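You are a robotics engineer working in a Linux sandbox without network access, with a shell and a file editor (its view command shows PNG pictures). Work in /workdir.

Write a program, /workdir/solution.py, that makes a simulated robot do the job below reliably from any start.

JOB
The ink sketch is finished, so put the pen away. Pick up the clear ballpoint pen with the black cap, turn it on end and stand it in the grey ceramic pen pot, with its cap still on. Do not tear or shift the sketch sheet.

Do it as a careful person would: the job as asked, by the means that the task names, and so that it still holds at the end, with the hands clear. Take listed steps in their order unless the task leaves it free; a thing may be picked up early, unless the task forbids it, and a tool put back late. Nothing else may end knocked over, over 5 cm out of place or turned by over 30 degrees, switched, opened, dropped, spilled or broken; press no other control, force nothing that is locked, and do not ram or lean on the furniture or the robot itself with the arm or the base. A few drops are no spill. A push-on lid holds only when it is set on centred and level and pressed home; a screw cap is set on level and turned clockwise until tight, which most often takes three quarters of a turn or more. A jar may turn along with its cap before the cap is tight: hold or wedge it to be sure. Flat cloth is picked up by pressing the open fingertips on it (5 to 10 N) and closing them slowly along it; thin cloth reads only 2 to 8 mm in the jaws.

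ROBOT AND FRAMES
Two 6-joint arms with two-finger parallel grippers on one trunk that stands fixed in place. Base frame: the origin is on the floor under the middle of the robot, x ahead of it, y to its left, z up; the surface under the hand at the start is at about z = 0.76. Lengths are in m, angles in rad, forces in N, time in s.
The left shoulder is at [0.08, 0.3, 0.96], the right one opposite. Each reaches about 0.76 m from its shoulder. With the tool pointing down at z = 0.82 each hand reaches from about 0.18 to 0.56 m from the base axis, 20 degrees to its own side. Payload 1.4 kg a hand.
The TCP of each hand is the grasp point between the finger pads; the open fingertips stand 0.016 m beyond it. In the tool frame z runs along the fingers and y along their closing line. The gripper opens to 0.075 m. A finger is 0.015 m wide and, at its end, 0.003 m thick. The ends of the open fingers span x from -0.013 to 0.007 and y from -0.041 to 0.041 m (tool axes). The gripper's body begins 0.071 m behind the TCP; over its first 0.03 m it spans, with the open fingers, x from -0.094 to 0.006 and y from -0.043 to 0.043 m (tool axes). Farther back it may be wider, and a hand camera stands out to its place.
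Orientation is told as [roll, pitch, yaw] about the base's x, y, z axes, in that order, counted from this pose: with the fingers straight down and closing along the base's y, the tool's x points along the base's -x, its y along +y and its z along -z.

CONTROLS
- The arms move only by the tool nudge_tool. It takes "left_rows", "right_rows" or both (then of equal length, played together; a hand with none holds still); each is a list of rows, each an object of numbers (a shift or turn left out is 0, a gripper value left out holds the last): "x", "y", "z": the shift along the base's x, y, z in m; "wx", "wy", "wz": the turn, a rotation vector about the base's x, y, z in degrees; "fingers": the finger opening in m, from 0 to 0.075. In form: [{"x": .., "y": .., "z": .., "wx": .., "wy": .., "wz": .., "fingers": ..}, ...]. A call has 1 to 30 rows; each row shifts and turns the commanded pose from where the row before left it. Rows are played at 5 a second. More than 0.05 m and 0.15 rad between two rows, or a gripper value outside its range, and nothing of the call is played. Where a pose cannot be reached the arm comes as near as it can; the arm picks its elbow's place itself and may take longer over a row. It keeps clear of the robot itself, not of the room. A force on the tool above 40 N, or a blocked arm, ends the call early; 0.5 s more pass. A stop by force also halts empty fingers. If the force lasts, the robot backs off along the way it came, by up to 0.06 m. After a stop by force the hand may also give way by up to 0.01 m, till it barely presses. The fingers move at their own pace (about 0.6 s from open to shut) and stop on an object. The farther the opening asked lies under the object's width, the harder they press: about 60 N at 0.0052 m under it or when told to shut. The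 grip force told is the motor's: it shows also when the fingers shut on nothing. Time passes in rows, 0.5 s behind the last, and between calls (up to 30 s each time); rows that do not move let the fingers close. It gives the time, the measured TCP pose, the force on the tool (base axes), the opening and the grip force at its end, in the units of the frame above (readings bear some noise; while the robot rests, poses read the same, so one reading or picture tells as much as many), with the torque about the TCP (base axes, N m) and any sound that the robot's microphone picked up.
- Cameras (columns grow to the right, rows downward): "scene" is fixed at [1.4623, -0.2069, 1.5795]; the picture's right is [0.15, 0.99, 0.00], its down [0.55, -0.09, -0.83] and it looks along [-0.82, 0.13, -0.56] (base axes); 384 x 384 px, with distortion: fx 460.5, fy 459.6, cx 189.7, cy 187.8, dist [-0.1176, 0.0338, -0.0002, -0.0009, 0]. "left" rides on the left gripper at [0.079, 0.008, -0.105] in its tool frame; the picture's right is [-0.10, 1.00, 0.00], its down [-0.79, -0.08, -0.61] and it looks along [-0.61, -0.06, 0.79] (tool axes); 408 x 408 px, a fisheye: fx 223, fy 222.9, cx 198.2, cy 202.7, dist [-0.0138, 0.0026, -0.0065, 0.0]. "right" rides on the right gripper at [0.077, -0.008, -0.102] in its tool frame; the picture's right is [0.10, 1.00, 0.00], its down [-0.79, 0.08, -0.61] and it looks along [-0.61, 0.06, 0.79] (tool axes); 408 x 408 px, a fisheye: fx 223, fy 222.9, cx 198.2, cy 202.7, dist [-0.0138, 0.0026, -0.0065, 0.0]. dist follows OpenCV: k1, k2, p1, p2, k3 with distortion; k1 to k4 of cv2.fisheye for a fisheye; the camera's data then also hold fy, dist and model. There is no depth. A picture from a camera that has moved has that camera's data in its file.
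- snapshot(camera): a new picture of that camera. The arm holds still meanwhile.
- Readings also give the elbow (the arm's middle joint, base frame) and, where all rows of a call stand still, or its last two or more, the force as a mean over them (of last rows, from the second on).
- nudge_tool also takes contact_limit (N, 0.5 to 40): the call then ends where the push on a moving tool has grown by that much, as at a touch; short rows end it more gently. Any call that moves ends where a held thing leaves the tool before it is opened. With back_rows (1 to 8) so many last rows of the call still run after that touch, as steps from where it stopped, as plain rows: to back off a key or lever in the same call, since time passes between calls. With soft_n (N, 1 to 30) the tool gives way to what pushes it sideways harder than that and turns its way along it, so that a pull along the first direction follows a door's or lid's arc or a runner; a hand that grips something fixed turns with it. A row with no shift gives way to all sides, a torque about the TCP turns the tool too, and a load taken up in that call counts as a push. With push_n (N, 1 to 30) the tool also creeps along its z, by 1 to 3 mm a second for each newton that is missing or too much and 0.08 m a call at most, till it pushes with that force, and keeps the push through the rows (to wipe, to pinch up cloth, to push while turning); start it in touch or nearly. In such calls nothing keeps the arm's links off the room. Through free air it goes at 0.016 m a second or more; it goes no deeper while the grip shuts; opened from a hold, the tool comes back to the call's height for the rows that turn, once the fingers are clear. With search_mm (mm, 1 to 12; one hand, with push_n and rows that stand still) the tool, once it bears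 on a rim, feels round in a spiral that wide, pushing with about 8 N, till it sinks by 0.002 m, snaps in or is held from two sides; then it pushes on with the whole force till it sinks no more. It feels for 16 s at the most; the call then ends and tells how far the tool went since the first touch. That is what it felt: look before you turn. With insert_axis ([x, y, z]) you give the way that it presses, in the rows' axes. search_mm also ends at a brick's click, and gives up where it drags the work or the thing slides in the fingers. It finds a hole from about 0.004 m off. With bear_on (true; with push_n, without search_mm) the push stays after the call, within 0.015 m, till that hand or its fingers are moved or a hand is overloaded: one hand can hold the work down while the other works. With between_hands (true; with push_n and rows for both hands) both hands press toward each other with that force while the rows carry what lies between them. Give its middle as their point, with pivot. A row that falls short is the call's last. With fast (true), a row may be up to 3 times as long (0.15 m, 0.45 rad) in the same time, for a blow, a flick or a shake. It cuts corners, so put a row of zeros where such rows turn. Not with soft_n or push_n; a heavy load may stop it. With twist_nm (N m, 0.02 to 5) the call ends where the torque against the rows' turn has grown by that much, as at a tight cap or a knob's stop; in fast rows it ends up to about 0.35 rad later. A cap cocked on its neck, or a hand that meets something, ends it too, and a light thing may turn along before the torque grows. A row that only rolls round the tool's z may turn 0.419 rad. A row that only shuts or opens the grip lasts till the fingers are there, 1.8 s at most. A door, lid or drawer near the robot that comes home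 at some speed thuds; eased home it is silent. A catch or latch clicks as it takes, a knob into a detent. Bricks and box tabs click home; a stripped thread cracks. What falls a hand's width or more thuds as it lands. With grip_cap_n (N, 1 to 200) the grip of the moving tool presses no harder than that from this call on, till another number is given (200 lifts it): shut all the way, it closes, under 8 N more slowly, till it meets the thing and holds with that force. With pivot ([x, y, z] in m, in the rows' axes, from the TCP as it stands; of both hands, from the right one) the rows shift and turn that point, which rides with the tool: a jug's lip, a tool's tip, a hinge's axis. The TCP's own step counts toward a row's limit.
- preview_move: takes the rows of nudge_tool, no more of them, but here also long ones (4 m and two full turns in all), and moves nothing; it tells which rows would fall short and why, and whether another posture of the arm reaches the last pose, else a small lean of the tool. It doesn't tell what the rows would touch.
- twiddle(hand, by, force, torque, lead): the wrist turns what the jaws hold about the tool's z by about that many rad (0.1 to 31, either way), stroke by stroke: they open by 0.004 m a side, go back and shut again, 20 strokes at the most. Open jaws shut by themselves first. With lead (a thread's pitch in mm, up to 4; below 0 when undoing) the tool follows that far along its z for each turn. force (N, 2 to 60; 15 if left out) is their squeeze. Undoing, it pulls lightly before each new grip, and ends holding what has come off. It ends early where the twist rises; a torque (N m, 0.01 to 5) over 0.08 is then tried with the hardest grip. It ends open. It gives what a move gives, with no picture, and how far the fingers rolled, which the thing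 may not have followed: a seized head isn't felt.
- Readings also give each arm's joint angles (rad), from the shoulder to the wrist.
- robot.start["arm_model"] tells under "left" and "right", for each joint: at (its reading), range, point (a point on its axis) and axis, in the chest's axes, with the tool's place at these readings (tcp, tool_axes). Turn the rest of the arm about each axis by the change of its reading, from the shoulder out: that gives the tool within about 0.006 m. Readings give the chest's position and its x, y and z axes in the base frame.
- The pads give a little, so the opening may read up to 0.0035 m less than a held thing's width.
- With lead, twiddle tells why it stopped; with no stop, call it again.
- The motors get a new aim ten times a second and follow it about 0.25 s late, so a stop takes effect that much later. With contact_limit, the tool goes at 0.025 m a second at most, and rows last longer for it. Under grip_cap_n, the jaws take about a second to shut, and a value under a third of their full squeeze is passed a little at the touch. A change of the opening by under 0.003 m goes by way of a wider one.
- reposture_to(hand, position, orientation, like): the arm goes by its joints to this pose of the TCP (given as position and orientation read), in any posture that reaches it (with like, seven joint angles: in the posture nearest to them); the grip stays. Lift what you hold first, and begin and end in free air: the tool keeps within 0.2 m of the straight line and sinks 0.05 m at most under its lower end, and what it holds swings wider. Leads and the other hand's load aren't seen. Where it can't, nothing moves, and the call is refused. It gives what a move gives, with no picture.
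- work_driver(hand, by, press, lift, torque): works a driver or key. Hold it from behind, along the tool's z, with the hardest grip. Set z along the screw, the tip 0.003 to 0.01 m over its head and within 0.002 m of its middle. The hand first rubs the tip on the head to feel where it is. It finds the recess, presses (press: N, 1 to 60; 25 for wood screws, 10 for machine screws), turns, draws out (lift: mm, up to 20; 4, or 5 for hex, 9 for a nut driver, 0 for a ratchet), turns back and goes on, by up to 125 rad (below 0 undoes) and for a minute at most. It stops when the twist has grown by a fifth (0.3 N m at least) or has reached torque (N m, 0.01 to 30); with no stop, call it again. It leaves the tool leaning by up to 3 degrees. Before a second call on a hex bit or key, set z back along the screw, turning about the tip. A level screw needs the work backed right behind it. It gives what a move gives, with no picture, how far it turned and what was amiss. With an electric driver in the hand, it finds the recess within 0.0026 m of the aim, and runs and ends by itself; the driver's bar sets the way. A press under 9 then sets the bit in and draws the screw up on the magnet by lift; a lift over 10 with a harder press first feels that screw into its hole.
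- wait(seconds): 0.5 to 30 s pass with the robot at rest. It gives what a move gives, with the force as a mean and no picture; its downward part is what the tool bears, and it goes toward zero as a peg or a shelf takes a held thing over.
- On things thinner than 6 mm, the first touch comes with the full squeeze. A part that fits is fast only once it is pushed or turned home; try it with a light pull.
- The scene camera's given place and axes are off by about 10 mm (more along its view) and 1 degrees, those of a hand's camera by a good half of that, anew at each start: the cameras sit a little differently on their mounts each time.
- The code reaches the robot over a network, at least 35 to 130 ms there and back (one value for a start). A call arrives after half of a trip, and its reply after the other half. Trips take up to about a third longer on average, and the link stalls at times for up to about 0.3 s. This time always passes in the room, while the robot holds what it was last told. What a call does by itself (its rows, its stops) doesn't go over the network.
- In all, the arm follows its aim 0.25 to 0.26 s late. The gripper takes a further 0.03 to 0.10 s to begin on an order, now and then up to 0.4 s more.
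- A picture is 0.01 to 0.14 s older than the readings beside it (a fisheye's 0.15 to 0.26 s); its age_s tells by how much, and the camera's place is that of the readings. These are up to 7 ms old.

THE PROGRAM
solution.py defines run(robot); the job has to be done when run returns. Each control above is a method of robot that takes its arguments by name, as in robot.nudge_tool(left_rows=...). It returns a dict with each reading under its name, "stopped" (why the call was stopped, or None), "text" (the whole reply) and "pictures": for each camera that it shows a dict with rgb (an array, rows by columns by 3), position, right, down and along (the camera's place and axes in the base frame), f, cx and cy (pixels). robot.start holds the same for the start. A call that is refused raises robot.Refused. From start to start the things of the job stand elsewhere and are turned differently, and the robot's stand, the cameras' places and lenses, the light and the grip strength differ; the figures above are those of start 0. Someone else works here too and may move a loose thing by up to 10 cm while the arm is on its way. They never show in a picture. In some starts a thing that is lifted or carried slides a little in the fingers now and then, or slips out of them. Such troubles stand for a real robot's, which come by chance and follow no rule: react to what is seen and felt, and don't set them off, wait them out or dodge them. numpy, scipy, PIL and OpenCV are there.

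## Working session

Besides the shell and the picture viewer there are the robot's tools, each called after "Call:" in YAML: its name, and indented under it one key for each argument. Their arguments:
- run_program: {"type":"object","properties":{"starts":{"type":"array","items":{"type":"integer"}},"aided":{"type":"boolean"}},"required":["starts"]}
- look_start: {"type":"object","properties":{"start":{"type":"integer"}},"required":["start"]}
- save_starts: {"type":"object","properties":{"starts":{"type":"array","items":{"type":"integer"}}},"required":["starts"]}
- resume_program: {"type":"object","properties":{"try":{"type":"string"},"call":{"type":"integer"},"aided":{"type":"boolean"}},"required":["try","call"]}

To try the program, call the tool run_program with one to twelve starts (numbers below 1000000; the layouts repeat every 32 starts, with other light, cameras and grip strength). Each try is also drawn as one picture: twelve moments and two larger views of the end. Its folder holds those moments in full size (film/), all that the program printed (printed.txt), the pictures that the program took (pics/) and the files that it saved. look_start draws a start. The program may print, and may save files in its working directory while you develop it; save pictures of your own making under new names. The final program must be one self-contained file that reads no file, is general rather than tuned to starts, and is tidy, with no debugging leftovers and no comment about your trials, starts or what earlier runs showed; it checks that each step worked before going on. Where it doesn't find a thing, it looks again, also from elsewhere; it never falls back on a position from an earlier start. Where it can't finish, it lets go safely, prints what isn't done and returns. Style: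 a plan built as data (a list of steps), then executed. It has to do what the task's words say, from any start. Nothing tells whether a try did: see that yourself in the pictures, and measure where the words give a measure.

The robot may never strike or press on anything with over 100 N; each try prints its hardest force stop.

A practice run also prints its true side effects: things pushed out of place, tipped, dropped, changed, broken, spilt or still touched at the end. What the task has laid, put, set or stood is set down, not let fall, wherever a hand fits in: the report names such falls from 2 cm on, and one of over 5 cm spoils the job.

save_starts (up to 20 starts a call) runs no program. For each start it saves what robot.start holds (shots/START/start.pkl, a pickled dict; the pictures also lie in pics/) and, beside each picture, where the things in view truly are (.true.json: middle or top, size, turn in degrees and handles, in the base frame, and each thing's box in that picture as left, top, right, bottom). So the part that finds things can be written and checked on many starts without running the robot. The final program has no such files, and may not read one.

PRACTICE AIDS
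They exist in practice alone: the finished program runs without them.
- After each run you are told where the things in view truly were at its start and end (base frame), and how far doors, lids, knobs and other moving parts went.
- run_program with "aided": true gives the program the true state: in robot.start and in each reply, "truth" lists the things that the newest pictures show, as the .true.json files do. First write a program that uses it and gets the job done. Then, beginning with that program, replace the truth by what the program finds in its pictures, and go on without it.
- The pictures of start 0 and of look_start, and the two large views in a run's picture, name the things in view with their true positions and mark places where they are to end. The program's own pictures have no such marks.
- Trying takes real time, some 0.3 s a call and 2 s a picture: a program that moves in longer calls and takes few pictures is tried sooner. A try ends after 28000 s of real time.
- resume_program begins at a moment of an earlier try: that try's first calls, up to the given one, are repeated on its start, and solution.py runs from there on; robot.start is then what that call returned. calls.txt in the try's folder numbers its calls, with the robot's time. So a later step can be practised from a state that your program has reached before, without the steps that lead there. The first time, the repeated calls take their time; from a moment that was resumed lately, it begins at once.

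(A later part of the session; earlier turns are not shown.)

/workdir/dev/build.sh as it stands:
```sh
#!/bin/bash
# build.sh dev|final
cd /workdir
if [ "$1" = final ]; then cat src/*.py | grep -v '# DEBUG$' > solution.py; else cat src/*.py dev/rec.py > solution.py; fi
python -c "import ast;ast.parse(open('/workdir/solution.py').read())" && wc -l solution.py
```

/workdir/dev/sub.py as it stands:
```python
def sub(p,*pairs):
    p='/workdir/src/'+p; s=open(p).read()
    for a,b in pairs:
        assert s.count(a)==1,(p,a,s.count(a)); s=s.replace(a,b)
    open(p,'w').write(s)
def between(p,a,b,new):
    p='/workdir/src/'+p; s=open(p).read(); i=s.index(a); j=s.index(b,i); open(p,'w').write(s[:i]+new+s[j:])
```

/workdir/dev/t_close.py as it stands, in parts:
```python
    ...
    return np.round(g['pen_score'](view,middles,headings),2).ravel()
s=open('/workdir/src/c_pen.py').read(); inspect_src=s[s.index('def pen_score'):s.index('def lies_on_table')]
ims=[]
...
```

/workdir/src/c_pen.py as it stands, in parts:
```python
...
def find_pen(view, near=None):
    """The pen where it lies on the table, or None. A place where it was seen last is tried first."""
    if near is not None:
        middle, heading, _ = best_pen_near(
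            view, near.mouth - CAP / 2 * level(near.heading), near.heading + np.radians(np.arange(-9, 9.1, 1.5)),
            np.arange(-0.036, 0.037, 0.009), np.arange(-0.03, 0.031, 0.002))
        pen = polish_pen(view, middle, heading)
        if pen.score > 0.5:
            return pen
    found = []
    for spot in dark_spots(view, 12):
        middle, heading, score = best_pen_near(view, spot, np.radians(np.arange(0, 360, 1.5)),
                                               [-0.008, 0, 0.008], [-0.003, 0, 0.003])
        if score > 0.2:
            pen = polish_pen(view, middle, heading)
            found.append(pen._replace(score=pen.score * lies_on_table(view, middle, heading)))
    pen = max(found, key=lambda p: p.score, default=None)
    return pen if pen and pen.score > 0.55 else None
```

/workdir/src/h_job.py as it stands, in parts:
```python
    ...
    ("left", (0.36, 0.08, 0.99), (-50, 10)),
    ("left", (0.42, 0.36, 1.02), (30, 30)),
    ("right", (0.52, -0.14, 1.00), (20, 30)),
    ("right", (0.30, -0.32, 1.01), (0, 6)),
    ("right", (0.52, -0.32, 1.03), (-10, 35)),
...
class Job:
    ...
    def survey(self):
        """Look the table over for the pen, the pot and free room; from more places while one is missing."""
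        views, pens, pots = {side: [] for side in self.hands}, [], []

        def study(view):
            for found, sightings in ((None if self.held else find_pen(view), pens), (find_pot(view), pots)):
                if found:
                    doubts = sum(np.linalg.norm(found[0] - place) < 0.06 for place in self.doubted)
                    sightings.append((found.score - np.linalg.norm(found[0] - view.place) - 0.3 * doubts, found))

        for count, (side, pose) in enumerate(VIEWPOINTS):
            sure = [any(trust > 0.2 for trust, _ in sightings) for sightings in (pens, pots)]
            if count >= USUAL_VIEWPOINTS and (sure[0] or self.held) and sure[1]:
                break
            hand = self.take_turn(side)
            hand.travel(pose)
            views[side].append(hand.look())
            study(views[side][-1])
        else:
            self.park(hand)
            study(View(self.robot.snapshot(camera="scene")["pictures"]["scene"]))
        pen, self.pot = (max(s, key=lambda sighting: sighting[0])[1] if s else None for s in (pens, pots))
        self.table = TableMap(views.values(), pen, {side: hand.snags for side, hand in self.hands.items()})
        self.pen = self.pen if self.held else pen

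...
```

View /workdir/dev/h.png

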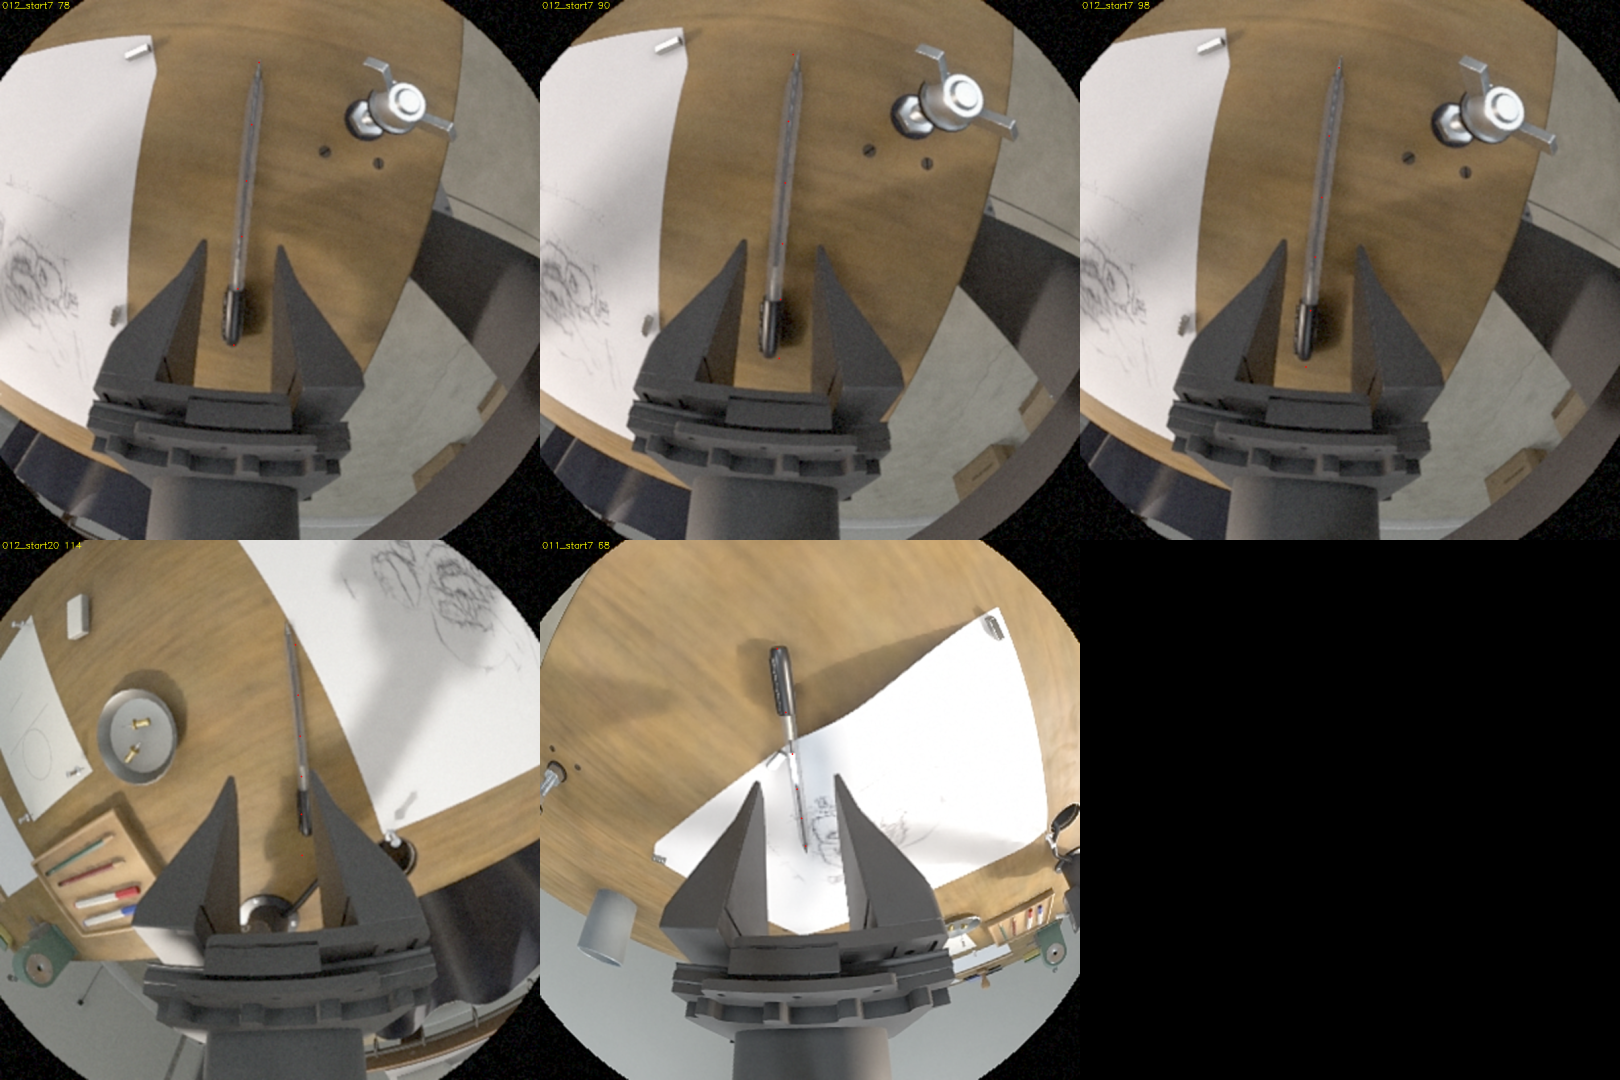

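```bash
cd /workdir/dev; python - <<'E'
from sub import *
sub('c_pen.py',("""    if near is not None:
        middle""","""    found = []
    if near is not None:
        middle"""),("""        if pen.score > 0.5:
            return pen
    found = []
""","""        if pen.score > 0.7:
            return pen
        found.append(pen._replace(score=pen.score + 0.2))
"""),("A place where it was seen last is tried first.","A place where it is expected is tried first."))
sub('h_job.py',("""    ("left", (0.42, 0.36, 1.02), (30, 30)),
""","""    ("left", (0.42, 0.36, 1.02), (30, 30)),
    ("left", (0.32, 0.33, 1.00), (70, 18)),
"""),("any(trust > 0.2 for","any(trust > 0.3 for"))
E
python t_cover.py; cd ..; dev/build.sh dev
```

```text
0 right [ 0.38 -0.25  1.05] reach 0.059
1 right [ 0.34 -0.12  1.03] reach 0.016
2 left [0.38 0.22 1.03] reach 0.043
3 left [0.3  0.32 1.01] reach 0.017
4 left [0.52 0.14 1.  ] reach 0.045
5 left [0.36 0.08 0.99] reach 0.024
6 left [0.42 0.36 1.02] reach 0.065
7 left [0.32 0.33 1.  ] reach 0.024
8 right [ 0.52 -0.14  1.  ] reach 0.045
9 right [ 0.3  -0.32  1.01] reach 0.017
10 right [ 0.52 -0.32  1.03] reach 0.067
1167 solution.py
```

Call:
run_program:
  starts: [20,5,14,21,22,23,1033,20052]
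  aided: true

```text
start 20: the program ran to its end; ended at 201 s after 159 calls; force stops 0; side effects: none; picture: runs/015_start20/film.png
truly, at the start (base frame, m): ballpoint pen middle [0.263, 0.391, 0.765], turned -6.0 degrees; pen pot middle [0.544, 0.025, 0.805], turned -20.0 degrees; model stand middle [-0.085, 0.748, 0.43], turned 45.0 degrees; sketch sheet middle [0.389, 0.354, 0.76], its own corners [[0.432, 0.149, 0.76], [0.601, 0.318, 0.76], [0.354, 0.566, 0.76], [0.177, 0.389, 0.76]], 100% lying open; block magnet middle [0.301, 0.275, 0.763], turned 121.0 degrees; block magnet middle [0.425, 0.16, 0.763], turned 69.0 degrees; push pin middle [0.595, 0.319, 0.773], turned 45.0 degrees; wing nut middle [0.32, 0.08, 0.816], turned 45.0 degrees; washer middle [0.32, 0.08, 0.804], turned 45.0 degrees; washer middle [0.32, 0.08, 0.802], turned 45.0 degrees; hex lock nut middle [0.32, 0.08, 0.797], turned 45.0 degrees; pen cap middle [0.196, 0.418, 0.766], turned -5.0 degrees; push pin middle [0.352, 0.56, 0.773], turned 45.0 degrees; push pin middle [0.574, 0.547, 0.769], turned -65.0 degrees; pin dish middle [0.573, 0.559, 0.767], turned 45.0 degrees; eraser middle [0.675, 0.463, 0.766], turned 115.0 degrees
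truly, at the end (base frame, m): ballpoint pen middle [0.528, 0.027, 0.826], turned -96.0 degrees; pen pot middle [0.538, 0.023, 0.805], turned -23.0 degrees; model stand middle [-0.085, 0.748, 0.43], turned 45.0 degrees; block magnet middle [0.301, 0.275, 0.763], turned 121.0 degrees; sketch sheet middle [0.389, 0.354, 0.76], its own corners [[0.432, 0.149, 0.76], [0.601, 0.318, 0.76], [0.354, 0.566, 0.76], [0.177, 0.389, 0.76]], 100% lying open; block magnet middle [0.425, 0.16, 0.763], turned 69.0 degrees; wing nut middle [0.32, 0.08, 0.816], turned 45.0 degrees; hex lock nut middle [0.32, 0.08, 0.797], turned 45.0 degrees; pen cap middle [0.493, 0.041, 0.887], turned -96.0 degrees; push pin middle [0.595, 0.319, 0.773], turned 45.0 degrees; desk lamp switch middle [0.444, 0.656, 0.831], turned to -22.0 degrees (shut -22.0, open 22.0); pin dish middle [0.573, 0.559, 0.767], turned 45.0 degrees
truly, parts that move: desk lamp switch turns from -22 (shut) to 22 (open) degrees: -22 at the start, -22 to -22 on the way, -22 at the end; curtain ring slides from 0 (shut) to -226 (open) mm: 0 at the start, 0 to 0 on the way, -0 at the end; curtain ring slides from 0 (shut) to -305 (open) mm: 0 at the start, 0 to 0 on the way, 0 at the end; desk lamp arm turns from 0 (shut) to 120 (open) degrees: 0 at the start, 0 to 0 on the way, 0 at the end
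the pen stands in the pot

start 5: the program ran to its end; ended at 213 s after 162 calls; force stops 0; side effects: none; picture: runs/015_start5/film.png
truly, at the start (base frame, m): ballpoint pen middle [0.263, 0.391, 0.765], turned -6.0 degrees; pen pot middle [0.548, 0.016, 0.805], turned 26.0 degrees; model stand middle [-0.085, 0.748, 0.43], turned 45.0 degrees; sketch sheet middle [0.389, 0.354, 0.76], its own corners [[0.432, 0.149, 0.76], [0.601, 0.318, 0.76], [0.354, 0.566, 0.76], [0.177, 0.389, 0.76]], 100% lying open; block magnet middle [0.301, 0.275, 0.763], turned 121.0 degrees; block magnet middle [0.425, 0.16, 0.763], turned 69.0 degrees; push pin middle [0.595, 0.319, 0.773], turned 45.0 degrees; wing nut middle [0.32, 0.08, 0.816], turned 45.0 degrees; washer middle [0.32, 0.08, 0.804], turned 45.0 degrees; washer middle [0.32, 0.08, 0.802], turned 45.0 degrees; hex lock nut middle [0.32, 0.08, 0.797], turned 45.0 degrees; pen cap middle [0.196, 0.418, 0.766], turned -5.0 degrees; push pin middle [0.352, 0.56, 0.773], turned 45.0 degrees; push pin middle [0.574, 0.547, 0.769], turned -65.0 degrees; pin dish middle [0.573, 0.559, 0.767], turned 45.0 degrees; eraser middle [0.675, 0.463, 0.766], turned 115.0 degrees
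truly, at the end (base frame, m): ballpoint pen middle [0.537, 0.024, 0.826], turned -57.0 degrees; pen pot middle [0.547, 0.022, 0.805], turned 29.0 degrees; model stand middle [-0.085, 0.748, 0.43], turned 45.0 degrees; block magnet middle [0.301, 0.275, 0.763], turned 121.0 degrees; sketch sheet middle [0.389, 0.354, 0.76], its own corners [[0.432, 0.149, 0.76], [0.601, 0.318, 0.76], [0.354, 0.566, 0.76], [0.177, 0.389, 0.76]], 100% lying open; wing nut middle [0.32, 0.08, 0.816], turned 45.0 degrees; block magnet middle [0.425, 0.16, 0.763], turned 69.0 degrees; washer middle [0.32, 0.08, 0.804], turned 45.0 degrees; washer middle [0.32, 0.08, 0.802], turned 45.0 degrees; hex lock nut middle [0.32, 0.08, 0.797], turned 45.0 degrees; pen cap middle [0.503, 0.043, 0.887], turned -57.0 degrees; push pin middle [0.595, 0.319, 0.773], turned 45.0 degrees; desk lamp switch middle [0.444, 0.656, 0.831], turned to -22.0 degrees (shut -22.0, open 22.0); pin dish middle [0.573, 0.559, 0.767], turned 45.0 degrees
truly, parts that move: desk lamp switch turns from -22 (shut) to 22 (open) degrees: -22 at the start, -22 to -22 on the way, -22 at the end; curtain ring slides from 0 (shut) to -226 (open) mm: 0 at the start, 0 to 0 on the way, -0 at the end; curtain ring slides from 0 (shut) to -305 (open) mm: 0 at the start, 0 to 0 on the way, 0 at the end; desk lamp arm turns from 0 (shut) to 120 (open) degrees: 0 at the start, 0 to 0 on the way, 0 at the end
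the pen stands in the pot

start 14: the program ran to its end; ended at 191 s after 146 calls; force stops 0; side effects: none; picture: runs/015_start14/film.png
truly, at the start (base frame, m): ballpoint pen middle [0.562, 0.091, 0.765], turned -51.0 degrees; pen pot middle [0.492, -0.267, 0.805], turned 98.0 degrees; model stand middle [0.569, 0.589, 0.43], turned 0.0 degrees; curtain ring middle [0.395, 0.385, 0.839], slid to -0.0 (shut 0.0, open -0.094); curtain ring middle [0.353, 0.385, 0.839], slid to -0.0 (shut 0.0, open -0.056); curtain ring middle [0.455, 0.385, 0.839], slid to 0.0 (shut 0.0, open -0.15); curtain ring middle [0.31, 0.385, 0.839], slid to -0.0 (shut 0.0, open -0.017); wing nut middle [0.383, -0.17, 0.816], turned 0.0 degrees; washer middle [0.383, -0.17, 0.804], turned 0.0 degrees; washer middle [0.383, -0.17, 0.802], turned 0.0 degrees; hex lock nut middle [0.383, -0.17, 0.797], turned 0.0 degrees; curtain ring middle [0.535, 0.385, 0.839], slid to 0.0 (shut 0.0, open -0.226); block magnet middle [0.514, -0.187, 0.763], turned 24.0 degrees; pen cap middle [0.534, 0.157, 0.766], turned -50.0 degrees; block magnet middle [0.51, 0.14, 0.763], turned 3.0 degrees; curtain ring middle [0.618, 0.385, 0.839], slid to 0.0 (shut 0.0, open -0.305)
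truly, at the end (base frame, m): ballpoint pen middle [0.481, -0.267, 0.826], turned 113.0 degrees; pen pot middle [0.492, -0.267, 0.805], turned 98.0 degrees; model stand middle [0.569, 0.589, 0.43], turned 0.0 degrees; curtain ring middle [0.31, 0.385, 0.839], slid to -0.0 (shut 0.0, open -0.017); curtain ring middle [0.353, 0.385, 0.839], slid to -0.0 (shut 0.0, open -0.056); pen cap middle [0.444, -0.277, 0.886], turned 113.0 degrees; curtain ring middle [0.395, 0.385, 0.839], slid to -0.0 (shut 0.0, open -0.094); curtain ring middle [0.455, 0.385, 0.839], slid to 0.0 (shut 0.0, open -0.15); wing nut middle [0.383, -0.17, 0.816], turned 0.0 degrees; hex lock nut middle [0.383, -0.17, 0.797], turned 0.0 degrees; curtain ring middle [0.535, 0.385, 0.839], slid to 0.0 (shut 0.0, open -0.226); block magnet middle [0.51, 0.139, 0.763], turned 3.0 degrees; pebble middle [0.545, 0.615, 0.917], turned 40.0 degrees; model turntable middle [0.5, 0.649, 0.901], turned to 0.0 degrees (shut 0.0, open 90.0); plaster cube middle [0.47, 0.685, 0.937], turned 25.0 degrees; block magnet middle [0.508, -0.019, 0.763], turned 76.0 degrees
truly, parts that move: curtain ring slides from 0 (shut) to -94 (open) mm: -0 at the start, -0 to -0 on the way, -0 at the end; curtain ring slides from 0 (shut) to -56 (open) mm: -0 at the start, -0 to -0 on the way, -0 at the end; curtain ring slides from 0 (shut) to -150 (open) mm: 0 at the start, 0 to 0 on the way, 0 at the end; curtain ring slides from 0 (shut) to -17 (open) mm: -0 at the start, -0 to -0 on the way, -0 at the end; curtain ring slides from 0 (shut) to -226 (open) mm: 0 at the start, 0 to 0 on the way, 0 at the end; curtain ring slides from 0 (shut) to -305 (open) mm: 0 at the start, 0 to 0 on the way, 0 at the end; model turntable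 turns from 0 (shut) to 90 (open) degrees: 0 at the start, 0 to 0 on the way, 0 at the end; curtain ring slides from 0 (shut) to -379 (open) mm: 0 at the start, 0 to 0 on the way, 0 at the end
the pen stands in the pot

start 21: the program ran to its end; ended at 190 s after 146 calls; force stops 0; side effects: none; picture: runs/015_start21/film.png
truly, at the start (base frame, m): ballpoint pen middle [0.562, 0.141, 0.765], turned -51.0 degrees; pen pot middle [0.595, -0.235, 0.805], turned -82.0 degrees; model stand middle [0.569, 0.639, 0.43], turned 0.0 degrees; curtain ring middle [0.395, 0.435, 0.839], slid to -0.0 (shut 0.0, open -0.094); curtain ring middle [0.353, 0.435, 0.839], slid to -0.0 (shut 0.0, open -0.056); curtain ring middle [0.455, 0.435, 0.839], slid to 0.0 (shut 0.0, open -0.15); curtain ring middle [0.31, 0.435, 0.839], slid to -0.0 (shut 0.0, open -0.017); wing nut middle [0.383, -0.12, 0.816], turned 0.0 degrees; block magnet middle [0.51, 0.19, 0.763], turned 3.0 degrees; pen cap middle [0.534, 0.207, 0.766], turned -50.0 degrees; washer middle [0.383, -0.12, 0.804], turned 0.0 degrees; washer middle [0.383, -0.12, 0.802], turned 0.0 degrees; hex lock nut middle [0.383, -0.12, 0.797], turned 0.0 degrees; block magnet middle [0.514, -0.137, 0.763], turned 24.0 degrees; block magnet middle [0.507, 0.031, 0.763], turned 76.0 degrees; curtain ring middle [0.696, 0.435, 0.839], slid to 0.0 (shut 0.0, open -0.379)
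truly, at the end (base frame, m): ballpoint pen middle [0.586, -0.245, 0.826], turned -147.0 degrees; pen pot middle [0.594, -0.237, 0.805], turned -83.0 degrees; model stand middle [0.569, 0.639, 0.43], turned 0.0 degrees; curtain ring middle [0.31, 0.435, 0.839], slid to -0.0 (shut 0.0, open -0.017); curtain ring middle [0.455, 0.435, 0.839], slid to 0.0 (shut 0.0, open -0.15); pen cap middle [0.558, -0.271, 0.886], turned -147.0 degrees; curtain ring middle [0.535, 0.435, 0.839], slid to 0.0 (shut 0.0, open -0.226); wing nut middle [0.383, -0.12, 0.816], turned 0.0 degrees; washer middle [0.383, -0.12, 0.804], turned 0.0 degrees; washer middle [0.383, -0.12, 0.802], turned 0.0 degrees; hex lock nut middle [0.383, -0.12, 0.797], turned 0.0 degrees; block magnet middle [0.51, 0.189, 0.763], turned 3.0 degrees; block magnet middle [0.514, -0.137, 0.763], turned 24.0 degrees; block magnet middle [0.508, 0.031, 0.763], turned 76.0 degrees
truly, parts that move: curtain ring slides from 0 (shut) to -94 (open) mm: -0 at the start, -0 to -0 on the way, -0 at the end; curtain ring slides from 0 (shut) to -56 (open) mm: -0 at the start, -0 to -0 on the way, -0 at the end; curtain ring slides from 0 (shut) to -150 (open) mm: 0 at the start, 0 to 0 on the way, 0 at the end; curtain ring slides from 0 (shut) to -17 (open) mm: -0 at the start, -0 to -0 on the way, -0 at the end; curtain ring slides from 0 (shut) to -379 (open) mm: 0 at the start, 0 to 0 on the way, 0 at the end; model turntable turns from 0 (shut) to 90 (open) degrees: 0 at the start, 0 to 0 on the way, 0 at the end; curtain ring slides from 0 (shut) to -226 (open) mm: 0 at the start, 0 to 0 on the way, 0 at the end; curtain ring slides from 0 (shut) to -305 (open) mm: 0 at the start, 0 to 0 on the way, 0 at the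 end
the pen stands in the pot

start 22: the program ran to its end; ended at 212 s after 155 calls; force stops 0; side effects: none; picture: runs/015_start22/film.png
truly, at the start (base frame, m): ballpoint pen middle [0.512, 0.141, 0.765], turned -51.0 degrees; pen pot middle [0.482, -0.286, 0.805], turned -19.0 degrees; model stand middle [0.519, 0.639, 0.43], turned 0.0 degrees; curtain ring middle [0.405, 0.435, 0.839], slid to 0.0 (shut 0.0, open -0.15); curtain ring middle [0.345, 0.435, 0.839], slid to -0.0 (shut 0.0, open -0.094); curtain ring middle [0.485, 0.435, 0.839], slid to 0.0 (shut 0.0, open -0.226); curtain ring middle [0.303, 0.435, 0.839], slid to -0.0 (shut 0.0, open -0.056); pen cap middle [0.484, 0.207, 0.766], turned -50.0 degrees; block magnet middle [0.46, 0.19, 0.763], turned 3.0 degrees; curtain ring middle [0.26, 0.435, 0.839], slid to -0.0 (shut 0.0, open -0.017); wing nut middle [0.333, -0.12, 0.816], turned 0.0 degrees; washer middle [0.333, -0.12, 0.804], turned 0.0 degrees; washer middle [0.333, -0.12, 0.802], turned 0.0 degrees; hex lock nut middle [0.333, -0.12, 0.797], turned 0.0 degrees; block magnet middle [0.464, -0.137, 0.763], turned 24.0 degrees; curtain ring middle [0.568, 0.435, 0.839], slid to 0.0 (shut 0.0, open -0.305)
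truly, at the end (base frame, m): ballpoint pen middle [0.471, -0.286, 0.826], turned -141.0 degrees; pen pot middle [0.482, -0.286, 0.805], turned -19.0 degrees; model stand middle [0.519, 0.639, 0.43], turned 0.0 degrees; pen cap middle [0.434, -0.292, 0.887], turned -141.0 degrees; curtain ring middle [0.303, 0.435, 0.839], slid to -0.0 (shut 0.0, open -0.056); curtain ring middle [0.345, 0.435, 0.839], slid to -0.0 (shut 0.0, open -0.094); curtain ring middle [0.26, 0.435, 0.839], slid to -0.0 (shut 0.0, open -0.017); curtain ring middle [0.405, 0.435, 0.839], slid to 0.0 (shut 0.0, open -0.15); curtain ring middle [0.485, 0.435, 0.839], slid to 0.0 (shut 0.0, open -0.226); wing nut middle [0.333, -0.12, 0.816], turned 0.0 degrees; block magnet middle [0.46, 0.19, 0.763], turned 3.0 degrees; curtain ring middle [0.568, 0.435, 0.839], slid to 0.0 (shut 0.0, open -0.305); curtain ring middle [0.646, 0.435, 0.839], slid to 0.0 (shut 0.0, open -0.379); block magnet middle [0.458, 0.031, 0.763], turned 76.0 degrees; curtain ring middle [0.71, 0.435, 0.839], slid to 0.0 (shut 0.0, open -0.439)
truly, parts that move: curtain ring slides from 0 (shut) to -150 (open) mm: 0 at the start, 0 to 0 on the way, 0 at the end; curtain ring slides from 0 (shut) to -94 (open) mm: -0 at the start, -0 to -0 on the way, -0 at the end; curtain ring slides from 0 (shut) to -226 (open) mm: 0 at the start, 0 to 0 on the way, 0 at the end; curtain ring slides from 0 (shut) to -56 (open) mm: -0 at the start, -0 to -0 on the way, -0 at the end; curtain ring slides from 0 (shut) to -17 (open) mm: -0 at the start, -0 to -0 on the way, -0 at the end; curtain ring slides from 0 (shut) to -305 (open) mm: 0 at the start, 0 to 0 on the way, 0 at the end; curtain ring slides from 0 (shut) to -379 (open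) mm: 0 at the start, 0 to 0 on the way, 0 at the end; model turntable turns from 0 (shut) to 90 (open) degrees: 0 at the start, 0 to 0 on the way, 0 at the end
the pen stands in the pot

start 23: the program ran to its end; ended at 207 s after 160 calls; force stops 0; side effects: none; picture: runs/015_start23/film.png
truly, at the start (base frame, m): ballpoint pen middle [0.562, 0.141, 0.765], turned -51.0 degrees; pen pot middle [0.712, -0.256, 0.805], turned 57.0 degrees; model stand middle [0.569, 0.639, 0.43], turned 0.0 degrees; curtain ring middle [0.395, 0.435, 0.839], slid to -0.0 (shut 0.0, open -0.094); curtain ring middle [0.353, 0.435, 0.839], slid to -0.0 (shut 0.0, open -0.056); curtain ring middle [0.455, 0.435, 0.839], slid to 0.0 (shut 0.0, open -0.15); curtain ring middle [0.31, 0.435, 0.839], slid to -0.0 (shut 0.0, open -0.017); wing nut middle [0.383, -0.12, 0.816], turned 0.0 degrees; washer middle [0.383, -0.12, 0.804], turned 0.0 degrees; washer middle [0.383, -0.12, 0.802], turned 0.0 degrees; hex lock nut middle [0.383, -0.12, 0.797], turned 0.0 degrees; block magnet middle [0.51, 0.19, 0.763], turned 3.0 degrees; pen cap middle [0.534, 0.207, 0.766], turned -50.0 degrees; block magnet middle [0.514, -0.137, 0.763], turned 24.0 degrees; curtain ring middle [0.618, 0.435, 0.839], slid to 0.0 (shut 0.0, open -0.305); block magnet middle [0.507, 0.031, 0.763], turned 76.0 degrees
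truly, at the end (base frame, m): ballpoint pen middle [0.698, -0.251, 0.826], turned 176.0 degrees; pen pot middle [0.708, -0.25, 0.805], turned 69.0 degrees; model stand middle [0.569, 0.639, 0.43], turned 0.0 degrees; curtain ring middle [0.395, 0.435, 0.839], slid to -0.0 (shut 0.0, open -0.094); curtain ring middle [0.455, 0.435, 0.839], slid to 0.0 (shut 0.0, open -0.15); wing nut middle [0.383, -0.12, 0.816], turned 0.0 degrees; curtain ring middle [0.535, 0.435, 0.839], slid to 0.0 (shut 0.0, open -0.226); block magnet middle [0.51, 0.19, 0.763], turned 3.0 degrees; pen cap middle [0.66, -0.254, 0.887], turned 176.0 degrees; pebble middle [0.545, 0.665, 0.917], turned 40.0 degrees; model turntable middle [0.5, 0.699, 0.901], turned to 0.0 degrees (shut 0.0, open 90.0); block magnet middle [0.508, 0.031, 0.763], turned 76.0 degrees; plaster cube middle [0.47, 0.735, 0.937], turned 25.0 degrees
truly, parts that move: curtain ring slides from 0 (shut) to -94 (open) mm: -0 at the start, -0 to -0 on the way, -0 at the end; curtain ring slides from 0 (shut) to -56 (open) mm: -0 at the start, -0 to -0 on the way, -0 at the end; curtain ring slides from 0 (shut) to -150 (open) mm: 0 at the start, 0 to 0 on the way, 0 at the end; curtain ring slides from 0 (shut) to -17 (open) mm: -0 at the start, -0 to -0 on the way, -0 at the end; curtain ring slides from 0 (shut) to -305 (open) mm: 0 at the start, 0 to 0 on the way, 0 at the end; curtain ring slides from 0 (shut) to -226 (open) mm: 0 at the start, 0 to 0 on the way, 0 at the end; model turntable turns from 0 (shut) to 90 (open) degrees: 0 at the start, 0 to 0 on the way, 0 at the end; curtain ring slides from 0 (shut) to -379 (open) mm: 0 at the start, 0 to 0 on the way, 0 at the end
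the pen stands in the pot

start 1033: the program ran to its end; ended at 201 s after 156 calls; force stops 0; side effects: none; picture: runs/015_start1033/film.png
truly, at the start (base frame, m): ballpoint pen middle [0.512, 0.091, 0.765], turned -51.0 degrees; pen pot middle [0.482, -0.375, 0.805], turned 1.0 degrees; model stand middle [0.519, 0.589, 0.43], turned 0.0 degrees; curtain ring middle [0.405, 0.385, 0.839], slid to 0.0 (shut 0.0, open -0.15); curtain ring middle [0.345, 0.385, 0.839], slid to -0.0 (shut 0.0, open -0.094); curtain ring middle [0.303, 0.385, 0.839], slid to -0.0 (shut 0.0, open -0.056); wing nut middle [0.333, -0.17, 0.816], turned 0.0 degrees; washer middle [0.333, -0.17, 0.804], turned 0.0 degrees; washer middle [0.333, -0.17, 0.802], turned 0.0 degrees; curtain ring middle [0.26, 0.385, 0.839], slid to -0.0 (shut 0.0, open -0.017); hex lock nut middle [0.333, -0.17, 0.797], turned 0.0 degrees; block magnet middle [0.464, -0.187, 0.763], turned 24.0 degrees; curtain ring middle [0.568, 0.385, 0.839], slid to 0.0 (shut 0.0, open -0.305); pen cap middle [0.484, 0.157, 0.766], turned -50.0 degrees; block magnet middle [0.46, 0.14, 0.763], turned 3.0 degrees; curtain ring middle [0.646, 0.385, 0.839], slid to 0.0 (shut 0.0, open -0.379)
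truly, at the end (base frame, m): ballpoint pen middle [0.462, -0.386, 0.835], turned -155.0 degrees; pen pot middle [0.482, -0.375, 0.805], turned 2.0 degrees; model stand middle [0.519, 0.589, 0.43], turned 0.0 degrees; pen cap middle [0.445, -0.392, 0.904], turned -155.0 degrees; curtain ring middle [0.303, 0.385, 0.839], slid to -0.0 (shut 0.0, open -0.056); curtain ring middle [0.345, 0.385, 0.839], slid to -0.0 (shut 0.0, open -0.094); curtain ring middle [0.26, 0.385, 0.839], slid to -0.0 (shut 0.0, open -0.017); curtain ring middle [0.405, 0.385, 0.839], slid to 0.0 (shut 0.0, open -0.15); curtain ring middle [0.485, 0.385, 0.839], slid to 0.0 (shut 0.0, open -0.226); wing nut middle [0.333, -0.17, 0.816], turned 0.0 degrees; block magnet middle [0.46, 0.139, 0.763], turned 3.0 degrees; model turntable middle [0.45, 0.649, 0.901], turned to 0.0 degrees (shut 0.0, open 90.0); block magnet middle [0.458, -0.019, 0.763], turned 76.0 degrees; plaster wedge middle [0.714, 0.502, 0.897], turned 15.0 degrees; bud vase middle [0.66, 0.59, 0.935], turned 0.0 degrees
truly, parts that move: curtain ring slides from 0 (shut) to -150 (open) mm: 0 at the start, 0 to 0 on the way, 0 at the end; curtain ring slides from 0 (shut) to -94 (open) mm: -0 at the start, -0 to -0 on the way, -0 at the end; curtain ring slides from 0 (shut) to -56 (open) mm: -0 at the start, -0 to -0 on the way, -0 at the end; curtain ring slides from 0 (shut) to -17 (open) mm: -0 at the start, -0 to -0 on the way, -0 at the end; curtain ring slides from 0 (shut) to -305 (open) mm: 0 at the start, 0 to 0 on the way, 0 at the end; curtain ring slides from 0 (shut) to -379 (open) mm: 0 at the start, 0 to 0 on the way, 0 at the end; curtain ring slides from 0 (shut) to -226 (open) mm: 0 at the start, 0 to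 0 on the way, 0 at the end; model turntable turns from 0 (shut) to 90 (open) degrees: 0 at the start, 0 to 0 on the way, 0 at the end
the pen stands in the pot

start 20052: the program ran to its end; ended at 204 s after 157 calls; force stops 0; side effects: none; picture: runs/015_start20052/film.png
truly, at the start (base frame, m): ballpoint pen middle [0.263, 0.391, 0.765], turned -6.0 degrees; pen pot middle [0.544, 0.025, 0.805], turned -20.0 degrees; model stand middle [-0.085, 0.748, 0.43], turned 45.0 degrees; sketch sheet middle [0.389, 0.354, 0.76], its own corners [[0.432, 0.149, 0.76], [0.601, 0.318, 0.76], [0.354, 0.566, 0.76], [0.177, 0.389, 0.76]], 100% lying open; block magnet middle [0.301, 0.275, 0.763], turned 121.0 degrees; block magnet middle [0.425, 0.16, 0.763], turned 69.0 degrees; wing nut middle [0.32, 0.08, 0.816], turned 45.0 degrees; washer middle [0.32, 0.08, 0.804], turned 45.0 degrees; washer middle [0.32, 0.08, 0.802], turned 45.0 degrees; hex lock nut middle [0.32, 0.08, 0.797], turned 45.0 degrees; push pin middle [0.352, 0.56, 0.773], turned 45.0 degrees; push pin middle [0.574, 0.547, 0.769], turned -65.0 degrees; pin dish middle [0.573, 0.559, 0.767], turned 45.0 degrees; eraser middle [0.675, 0.463, 0.766], turned 115.0 degrees; push pin middle [0.571, 0.57, 0.769], turned 150.0 degrees; desk lamp switch middle [0.444, 0.656, 0.831], turned to -22.0 degrees (shut -22.0, open 22.0)
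truly, at the end (base frame, m): ballpoint pen middle [0.529, 0.027, 0.826], turned -142.0 degrees; pen pot middle [0.54, 0.024, 0.805], turned -19.0 degrees; model stand middle [-0.085, 0.748, 0.43], turned 45.0 degrees; block magnet middle [0.301, 0.275, 0.763], turned 121.0 degrees; sketch sheet middle [0.389, 0.354, 0.76], its own corners [[0.432, 0.149, 0.76], [0.601, 0.318, 0.76], [0.354, 0.566, 0.76], [0.177, 0.389, 0.76]], 100% lying open; wing nut middle [0.32, 0.08, 0.816], turned 45.0 degrees; washer middle [0.32, 0.08, 0.802], turned 45.0 degrees; hex lock nut middle [0.32, 0.08, 0.797], turned 45.0 degrees; pen cap middle [0.493, 0.039, 0.886], turned -142.0 degrees; curtain ring middle [0.035, 0.58, 0.839], slid to -0.0 (shut 0.0, open -0.226); curtain ring middle [0.094, 0.639, 0.839], slid to 0.0 (shut 0.0, open -0.305); pin dish middle [0.573, 0.559, 0.767], turned 45.0 degrees; curtain ring middle [-0.021, 0.523, 0.839], slid to 0.0 (shut 0.0, open -0.15)
truly, parts that move: desk lamp switch turns from -22 (shut) to 22 (open) degrees: -22 at the start, -22 to -22 on the way, -22 at the end; curtain ring slides from 0 (shut) to -226 (open) mm: 0 at the start, 0 to 0 on the way, -0 at the end; curtain ring slides from 0 (shut) to -305 (open) mm: 0 at the start, 0 to 0 on the way, 0 at the end; curtain ring slides from 0 (shut) to -150 (open) mm: 0 at the start, 0 to 0 on the way, 0 at the end; curtain ring slides from 0 (shut) to -94 (open) mm: -0 at the start, -0 to -0 on the way, -0 at the end; desk lamp arm turns from 0 (shut) to 120 (open) degrees: 0 at the start, 0 to 0 on the way, 0 at the end
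the pen stands in the pot
```

```bash
cd /workdir; wc -l src/*.py; cat src/f_arm.py
```

```text
   64 src/a_head.py
  111 src/b_view.py
  108 src/c_pen.py
  100 src/d_pot.py
   45 src/d_qcheck.py
   58 src/e_table.py
  231 src/f_arm.py
  144 src/g_plan.py
  284 src/h_job.py
 1145 total
# ---------------------------------------------------------------- the arms

def tool_axes(pose):
    """The tool's x, y and z axes as the columns of a matrix, for one pose or many."""
    yaw, pitch = np.broadcast_arrays(pose.yaw, pose.pitch)
    sine, cosine = np.sin(pitch)[..., None], np.cos(pitch)[..., None]
    return np.stack([-cosine * level(yaw) - sine * UP, level(yaw + np.pi / 2),
                     sine * level(yaw) - cosine * UP], -1)


def shifted(pose, shift):
    return pose._replace(point=pose.point + shift)


def apart(first, second):
    """How unlike two poses are, in m; a radian counts as 0.1 m."""
    return np.linalg.norm(first.point - second.point, axis=-1) \
        + 0.1 * (np.abs(wrap(first.yaw - second.yaw)) + np.abs(first.pitch - second.pitch))


def waypoints(start, goals, pace):
    """Poses along straight lines from the start through the goals, at most `pace` apart."""
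    poses = [start]
    for goal in goals:
        last = poses[-1]
        goal = goal._replace(yaw=last.yaw + wrap(goal.yaw - last.yaw))
        turn = np.hypot(goal.yaw - last.yaw, goal.pitch - last.pitch)
        count = int(max(np.linalg.norm(goal.point - last.point) / pace, turn / 0.1)) + 1
        poses += [Pose(*(a + (b - a) * (k + 1) / count for a, b in zip(last, goal))) for k in range(count)]
    return poses


def shoulder(side):
    return np.array([0.06, SHOULDER_Y[side], 0.96])


def hand_parts(pose):
    """The middles and radii of balls that outline the fingers, the gripper's body, the wrist and the camera."""
    balls = np.array([[x, side * y, z, radius] for side in (-1, 1) for x, y, z, radius in [
        (0, 0.02, -0.005, 0.008), (-0.04, 0.02, -0.035, 0.012), (0, 0.045, -0.075, 0.015),
        (-0.045, 0.045, -0.08, 0.015), (-0.085, 0.03, -0.083, 0.017)]]
        + [[-0.044, 0, -0.125, 0.05], [-0.044, 0, -0.166, 0.04], [0.078, 0, -0.104, 0.025]])
    places = np.einsum("...ij,kj->...ki", tool_axes(pose), balls[:, :3] - [0, 0, PINCH])
    return pose.point[..., None, :] + places, balls[:, 3]


def reach_margin(side, pose):
    """Roughly how far, in m, a pose lies inside what the arm can do without meeting the chest."""
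    axes = tool_axes(pose)
    x, z = axes[..., 0], axes[..., 2]
    wrist = pose.point - (0.1663 + PINCH) * z - 0.044 * x - shoulder(side)
    ahead, aside = level(azimuth(wrist)), level(azimuth(wrist) + np.pi / 2)
    slope = np.arctan2(z[..., 2], (z * ahead).sum(-1))
    swing = np.arcsin((z * aside).sum(-1))
    unrolled = np.sin(slope)[..., None] * ahead - np.cos(slope)[..., None] * UP
    roll = np.arctan2((np.cross(unrolled, x) * z).sum(-1), (unrolled * x).sum(-1))

    out = (wrist * ahead).sum(-1) - 0.02 - 0.074 * np.cos(slope)
    up = wrist[..., 2] - 0.074 * np.sin(slope)
    span, upper, fore = np.hypot(out, up), 0.264, 0.2522
    bend = np.arccos(np.clip((span ** 2 - upper ** 2 - fore ** 2) / (2 * upper * fore), -1, 1))
    upper_slope = np.arctan2(up, out) + np.arctan2(fore * np.sin(bend), upper + fore * np.cos(bend))
    nod = upper_slope - bend - 0.24 - slope
    spare_turn = np.minimum.reduce([1.536 - np.abs(nod), 1.5 - np.abs(swing), 2.06 - np.abs(roll),
                                    1.9 - np.abs(azimuth(wrist))])

    parts, radii = hand_parts(pose)
    from_chest = np.linalg.norm(parts - np.clip(parts, [-0.03, -0.41, 0.82], [0.165, 0.41, 0.90]), axis=-1)
    return np.minimum.reduce([upper + fore - span, span - 0.12, 0.12 * spare_turn, (from_chest - radii).min(-1)])


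def pen_direction(grip, axes):
    """From the pinch toward the tip of the held pen."""
    return axes @ [np.cos(grip.lean) * (1 if grip.tip_side else -1), 0, np.sin(grip.lean)]


def lowest_point(pose, grip):
    """The height of the lowest part of the hand and of the pen in it."""
    parts, radii = hand_parts(pose)
    hanging = 0.006
    if grip:
        dip = -pen_direction(grip, tool_axes(pose))[..., 2]
        hanging = hanging + np.maximum(grip.to_tip * dip, (grip.to_tip - BARREL - CAP) * dip)
    return np.minimum((parts[..., 2] - radii).min(-1), pose.point[..., 2] - hanging)


def route(side, start, goal, grip):
    """Poses that lead from start to goal, in reach and over what stands on the table: up, across and down."""
    ends = np.array([[*pose.point, pose.yaw, pose.pitch] for pose in (start, goal)])
    best = np.array([ends[0], ends[0], ends.mean(axis=0), ends[1], ends[1]])
    spread = np.array([[0, 0, 0, 0, 0], [0, 0, 0.05, 0, 0.15], [0.04, 0.04, 0.05, 0.3, 0.3],
                       [0, 0, 0.05, 0, 0.15], [0, 0, 0, 0, 0]])
    floor = np.array([lowest_point(start, grip), np.inf, np.inf, lowest_point(goal, grip)])
    floor = np.minimum(floor, TABLE_Z + POT_HEIGHT + 0.025)[:, None]
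    shares = np.linspace(0, 1, 7)[:, None]
    random = np.random.default_rng(0)
    for scale in (1, 1, 0.6, 0.4, 0.25, 0.15):
        ways = best + scale * spread * np.vstack([np.zeros((1, 5, 5)), random.normal(size=(200, 5, 5))])
        legs = np.diff(ways, axis=1)
        samples = ways[:, :-1, None] + shares * legs[:, :, None]
        poses = Pose(samples[..., :3], samples[..., 3], samples[..., 4])
        tight = np.maximum(0.025 - reach_margin(side, poses), 0)
        low = np.maximum(floor - lowest_point(poses, grip), 0)
        length = np.linalg.norm(legs * [1, 1, 1, 0.1, 0.1], axis=-1).sum(-1)
        best = ways[np.argmin(length + ((30 * tight) ** 2 + (20 * low) ** 2).sum((1, 2)))]
    return [Pose(way[:3], way[3], way[4]) for way in best[1:]]


class Hand:
    """One arm. Its joints are soft, so the pose it is aimed at is kept apart from the one it reads."""

    def __init__(self, robot, side):
        self.robot, self.side = robot, side
        self.mount = Mount()
        self.grip = None                # how it holds the pen, if it does
        self.trim = -0.005 * UP         # how far the aim has to lie from the goal of a descent
        self.snags = []                 # the poses where it was held back
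        self.popped = False             # a cap was heard to come loose
        self.note(robot.start)
        self.aim_tcp, self.aim_axes = self.tcp, self.axes

    def note(self, reading):
        turn = Rotation.from_euler("xyz", reading[self.side + "_orientation"])
        self.tcp = np.array(reading[self.side + "_position"], float)
        self.axes = turn.as_matrix() * [-1, 1, -1]
        self.opening = reading[self.side + "_gripper_width"]

    def unwound(self, pose):
        """The same pose, with its yaw on the turn that the wrist can make."""
        ahead = azimuth(pose.point - shoulder(self.side))
        return pose._replace(yaw=ahead + wrap(pose.yaw - ahead))

    def pose_of(self, tcp, axes):
        yaw = azimuth(axes[:, 1]) - np.pi / 2
        return self.unwound(Pose(tcp + PINCH * axes[:, 2], yaw, np.arctan2(axes[:, 2] @ level(yaw), -axes[2, 2])))

    @property
    def pose(self):
        return self.pose_of(self.tcp, self.axes)

    @property
    def aim(self):
        return self.pose_of(self.aim_tcp, self.aim_axes)

    @property
    def lag(self):
        """How far the hand stands above its aim."""
        return self.tcp[2] - self.aim_tcp[2]

    def play(self, rows, **options):
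        """Play some rows. Tells what went wrong, if anything did."""
        reading = self.robot.nudge_tool(**{self.side + "_rows": rows}, **options)
        self.note(reading)
        self.popped = self.popped or "pop" in str(reading.get("heard"))
        signs = [sign for sign in ("out of reach", "leant on something") if sign in reading["text"]]
        if np.linalg.norm(self.tcp - self.aim_tcp) > 0.035:
            signs.append("held back")
        if reading["stopped"] or signs:
            self.aim_tcp, self.aim_axes = self.tcp, self.axes
        return reading["stopped"] or ", ".join(signs)

    def follow(self, poses):
        """Aim at one pose after another. Tells what went wrong, if anything did."""
        for first in range(0, len(poses), 29):
            rows = []
            for pose in poses[first:first + 29]:
                axes = tool_axes(pose)
                tcp = pose.point - PINCH * axes[:, 2]
                twist = Rotation.from_matrix(axes @ self.aim_axes.T).as_rotvec(degrees=True)
                rows.append(dict(zip(("x", "y", "z", "wx", "wy", "wz"), map(float, [*(tcp - self.aim_tcp), *twist]))))
                self.aim_tcp, self.aim_axes = tcp, axes
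            trouble = self.play(rows + [{"x": 0.0}])
            if trouble:
                return trouble
        return ""

    def move(self, *goals, pace=0.03):
        """Shift the aim through some poses along straight lines; back off a little where that fails."""
        poses = waypoints(self.aim, goals, pace)
        trouble = self.follow(poses[1:])
        if trouble:
            if "held thing" not in trouble:
                self.snags.append(self.pose)
                reached = np.argmin([apart(pose, self.pose) for pose in poses[1:]])
                self.follow(waypoints(self.aim, poses[reached::-1][:4], pace)[1:])
            raise Setback(f"the {self.side} hand did not finish its move ({trouble})")

    def travel(self, goal):
        self.move(*route(self.side, self.aim, self.unwound(goal), self.grip))
        self.trim = -0.005 * UP

    def lift(self, height, pace=0.02):
        self.move(shifted(self.aim, height * UP), pace=pace)

    def fingers(self, opening):
        self.play([{"fingers": opening}] * 3, grip_cap_n=25)

    def come_down(self, goal, run_up=0.03):
        """Reach a pose from above: the joints' friction then always leaves the hand off by the same."""
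        above = shifted(goal, self.trim + run_up * UP)
        if self.aim.point[2] < above.point[2] - 0.01:
            self.lift(above.point[2] - self.aim.point[2])
        self.move(above)
        self.lift(-run_up, pace=0.005)
        if self.lag > 0.015:
            self.snags.append(self.pose)
            raise Setback(f"something is in the {self.side} hand's way")
        self.trim = self.aim.point - self.pose.point

    def sink(self, lowest, pace=0.002):
        """Creep down to a height, or until something bears the hand. Tells whether something does."""
        heights, lags = [self.pose.point[2]], [self.lag]
        while heights[-1] > lowest + 0.0004:
            self.lift(-np.clip(0.7 * (heights[-1] - lowest), 0.0008, pace))
            heights.append(self.pose.point[2])
            lags.append(self.lag)
            still = [lag for lag, height in zip(lags, heights) if height < heights[-1] + 0.0008]
            pressed = lags[-1] - max(np.median(lags[:3]), 0.004)
            if pressed > (0.006 if lags[-1] - still[0] > 0.005 else 0.009):
                self.lift(0.004)
                return True
        return False

    def look(self):
        view = View(self.robot.snapshot(camera=self.side)["pictures"][self.side])
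        self.mount.learn(view, self.tcp, self.axes, self.opening)
        view.place += self.axes @ self.mount.shift
        view.hide_gripper(self.tcp, self.axes, self.opening)
        return view
```

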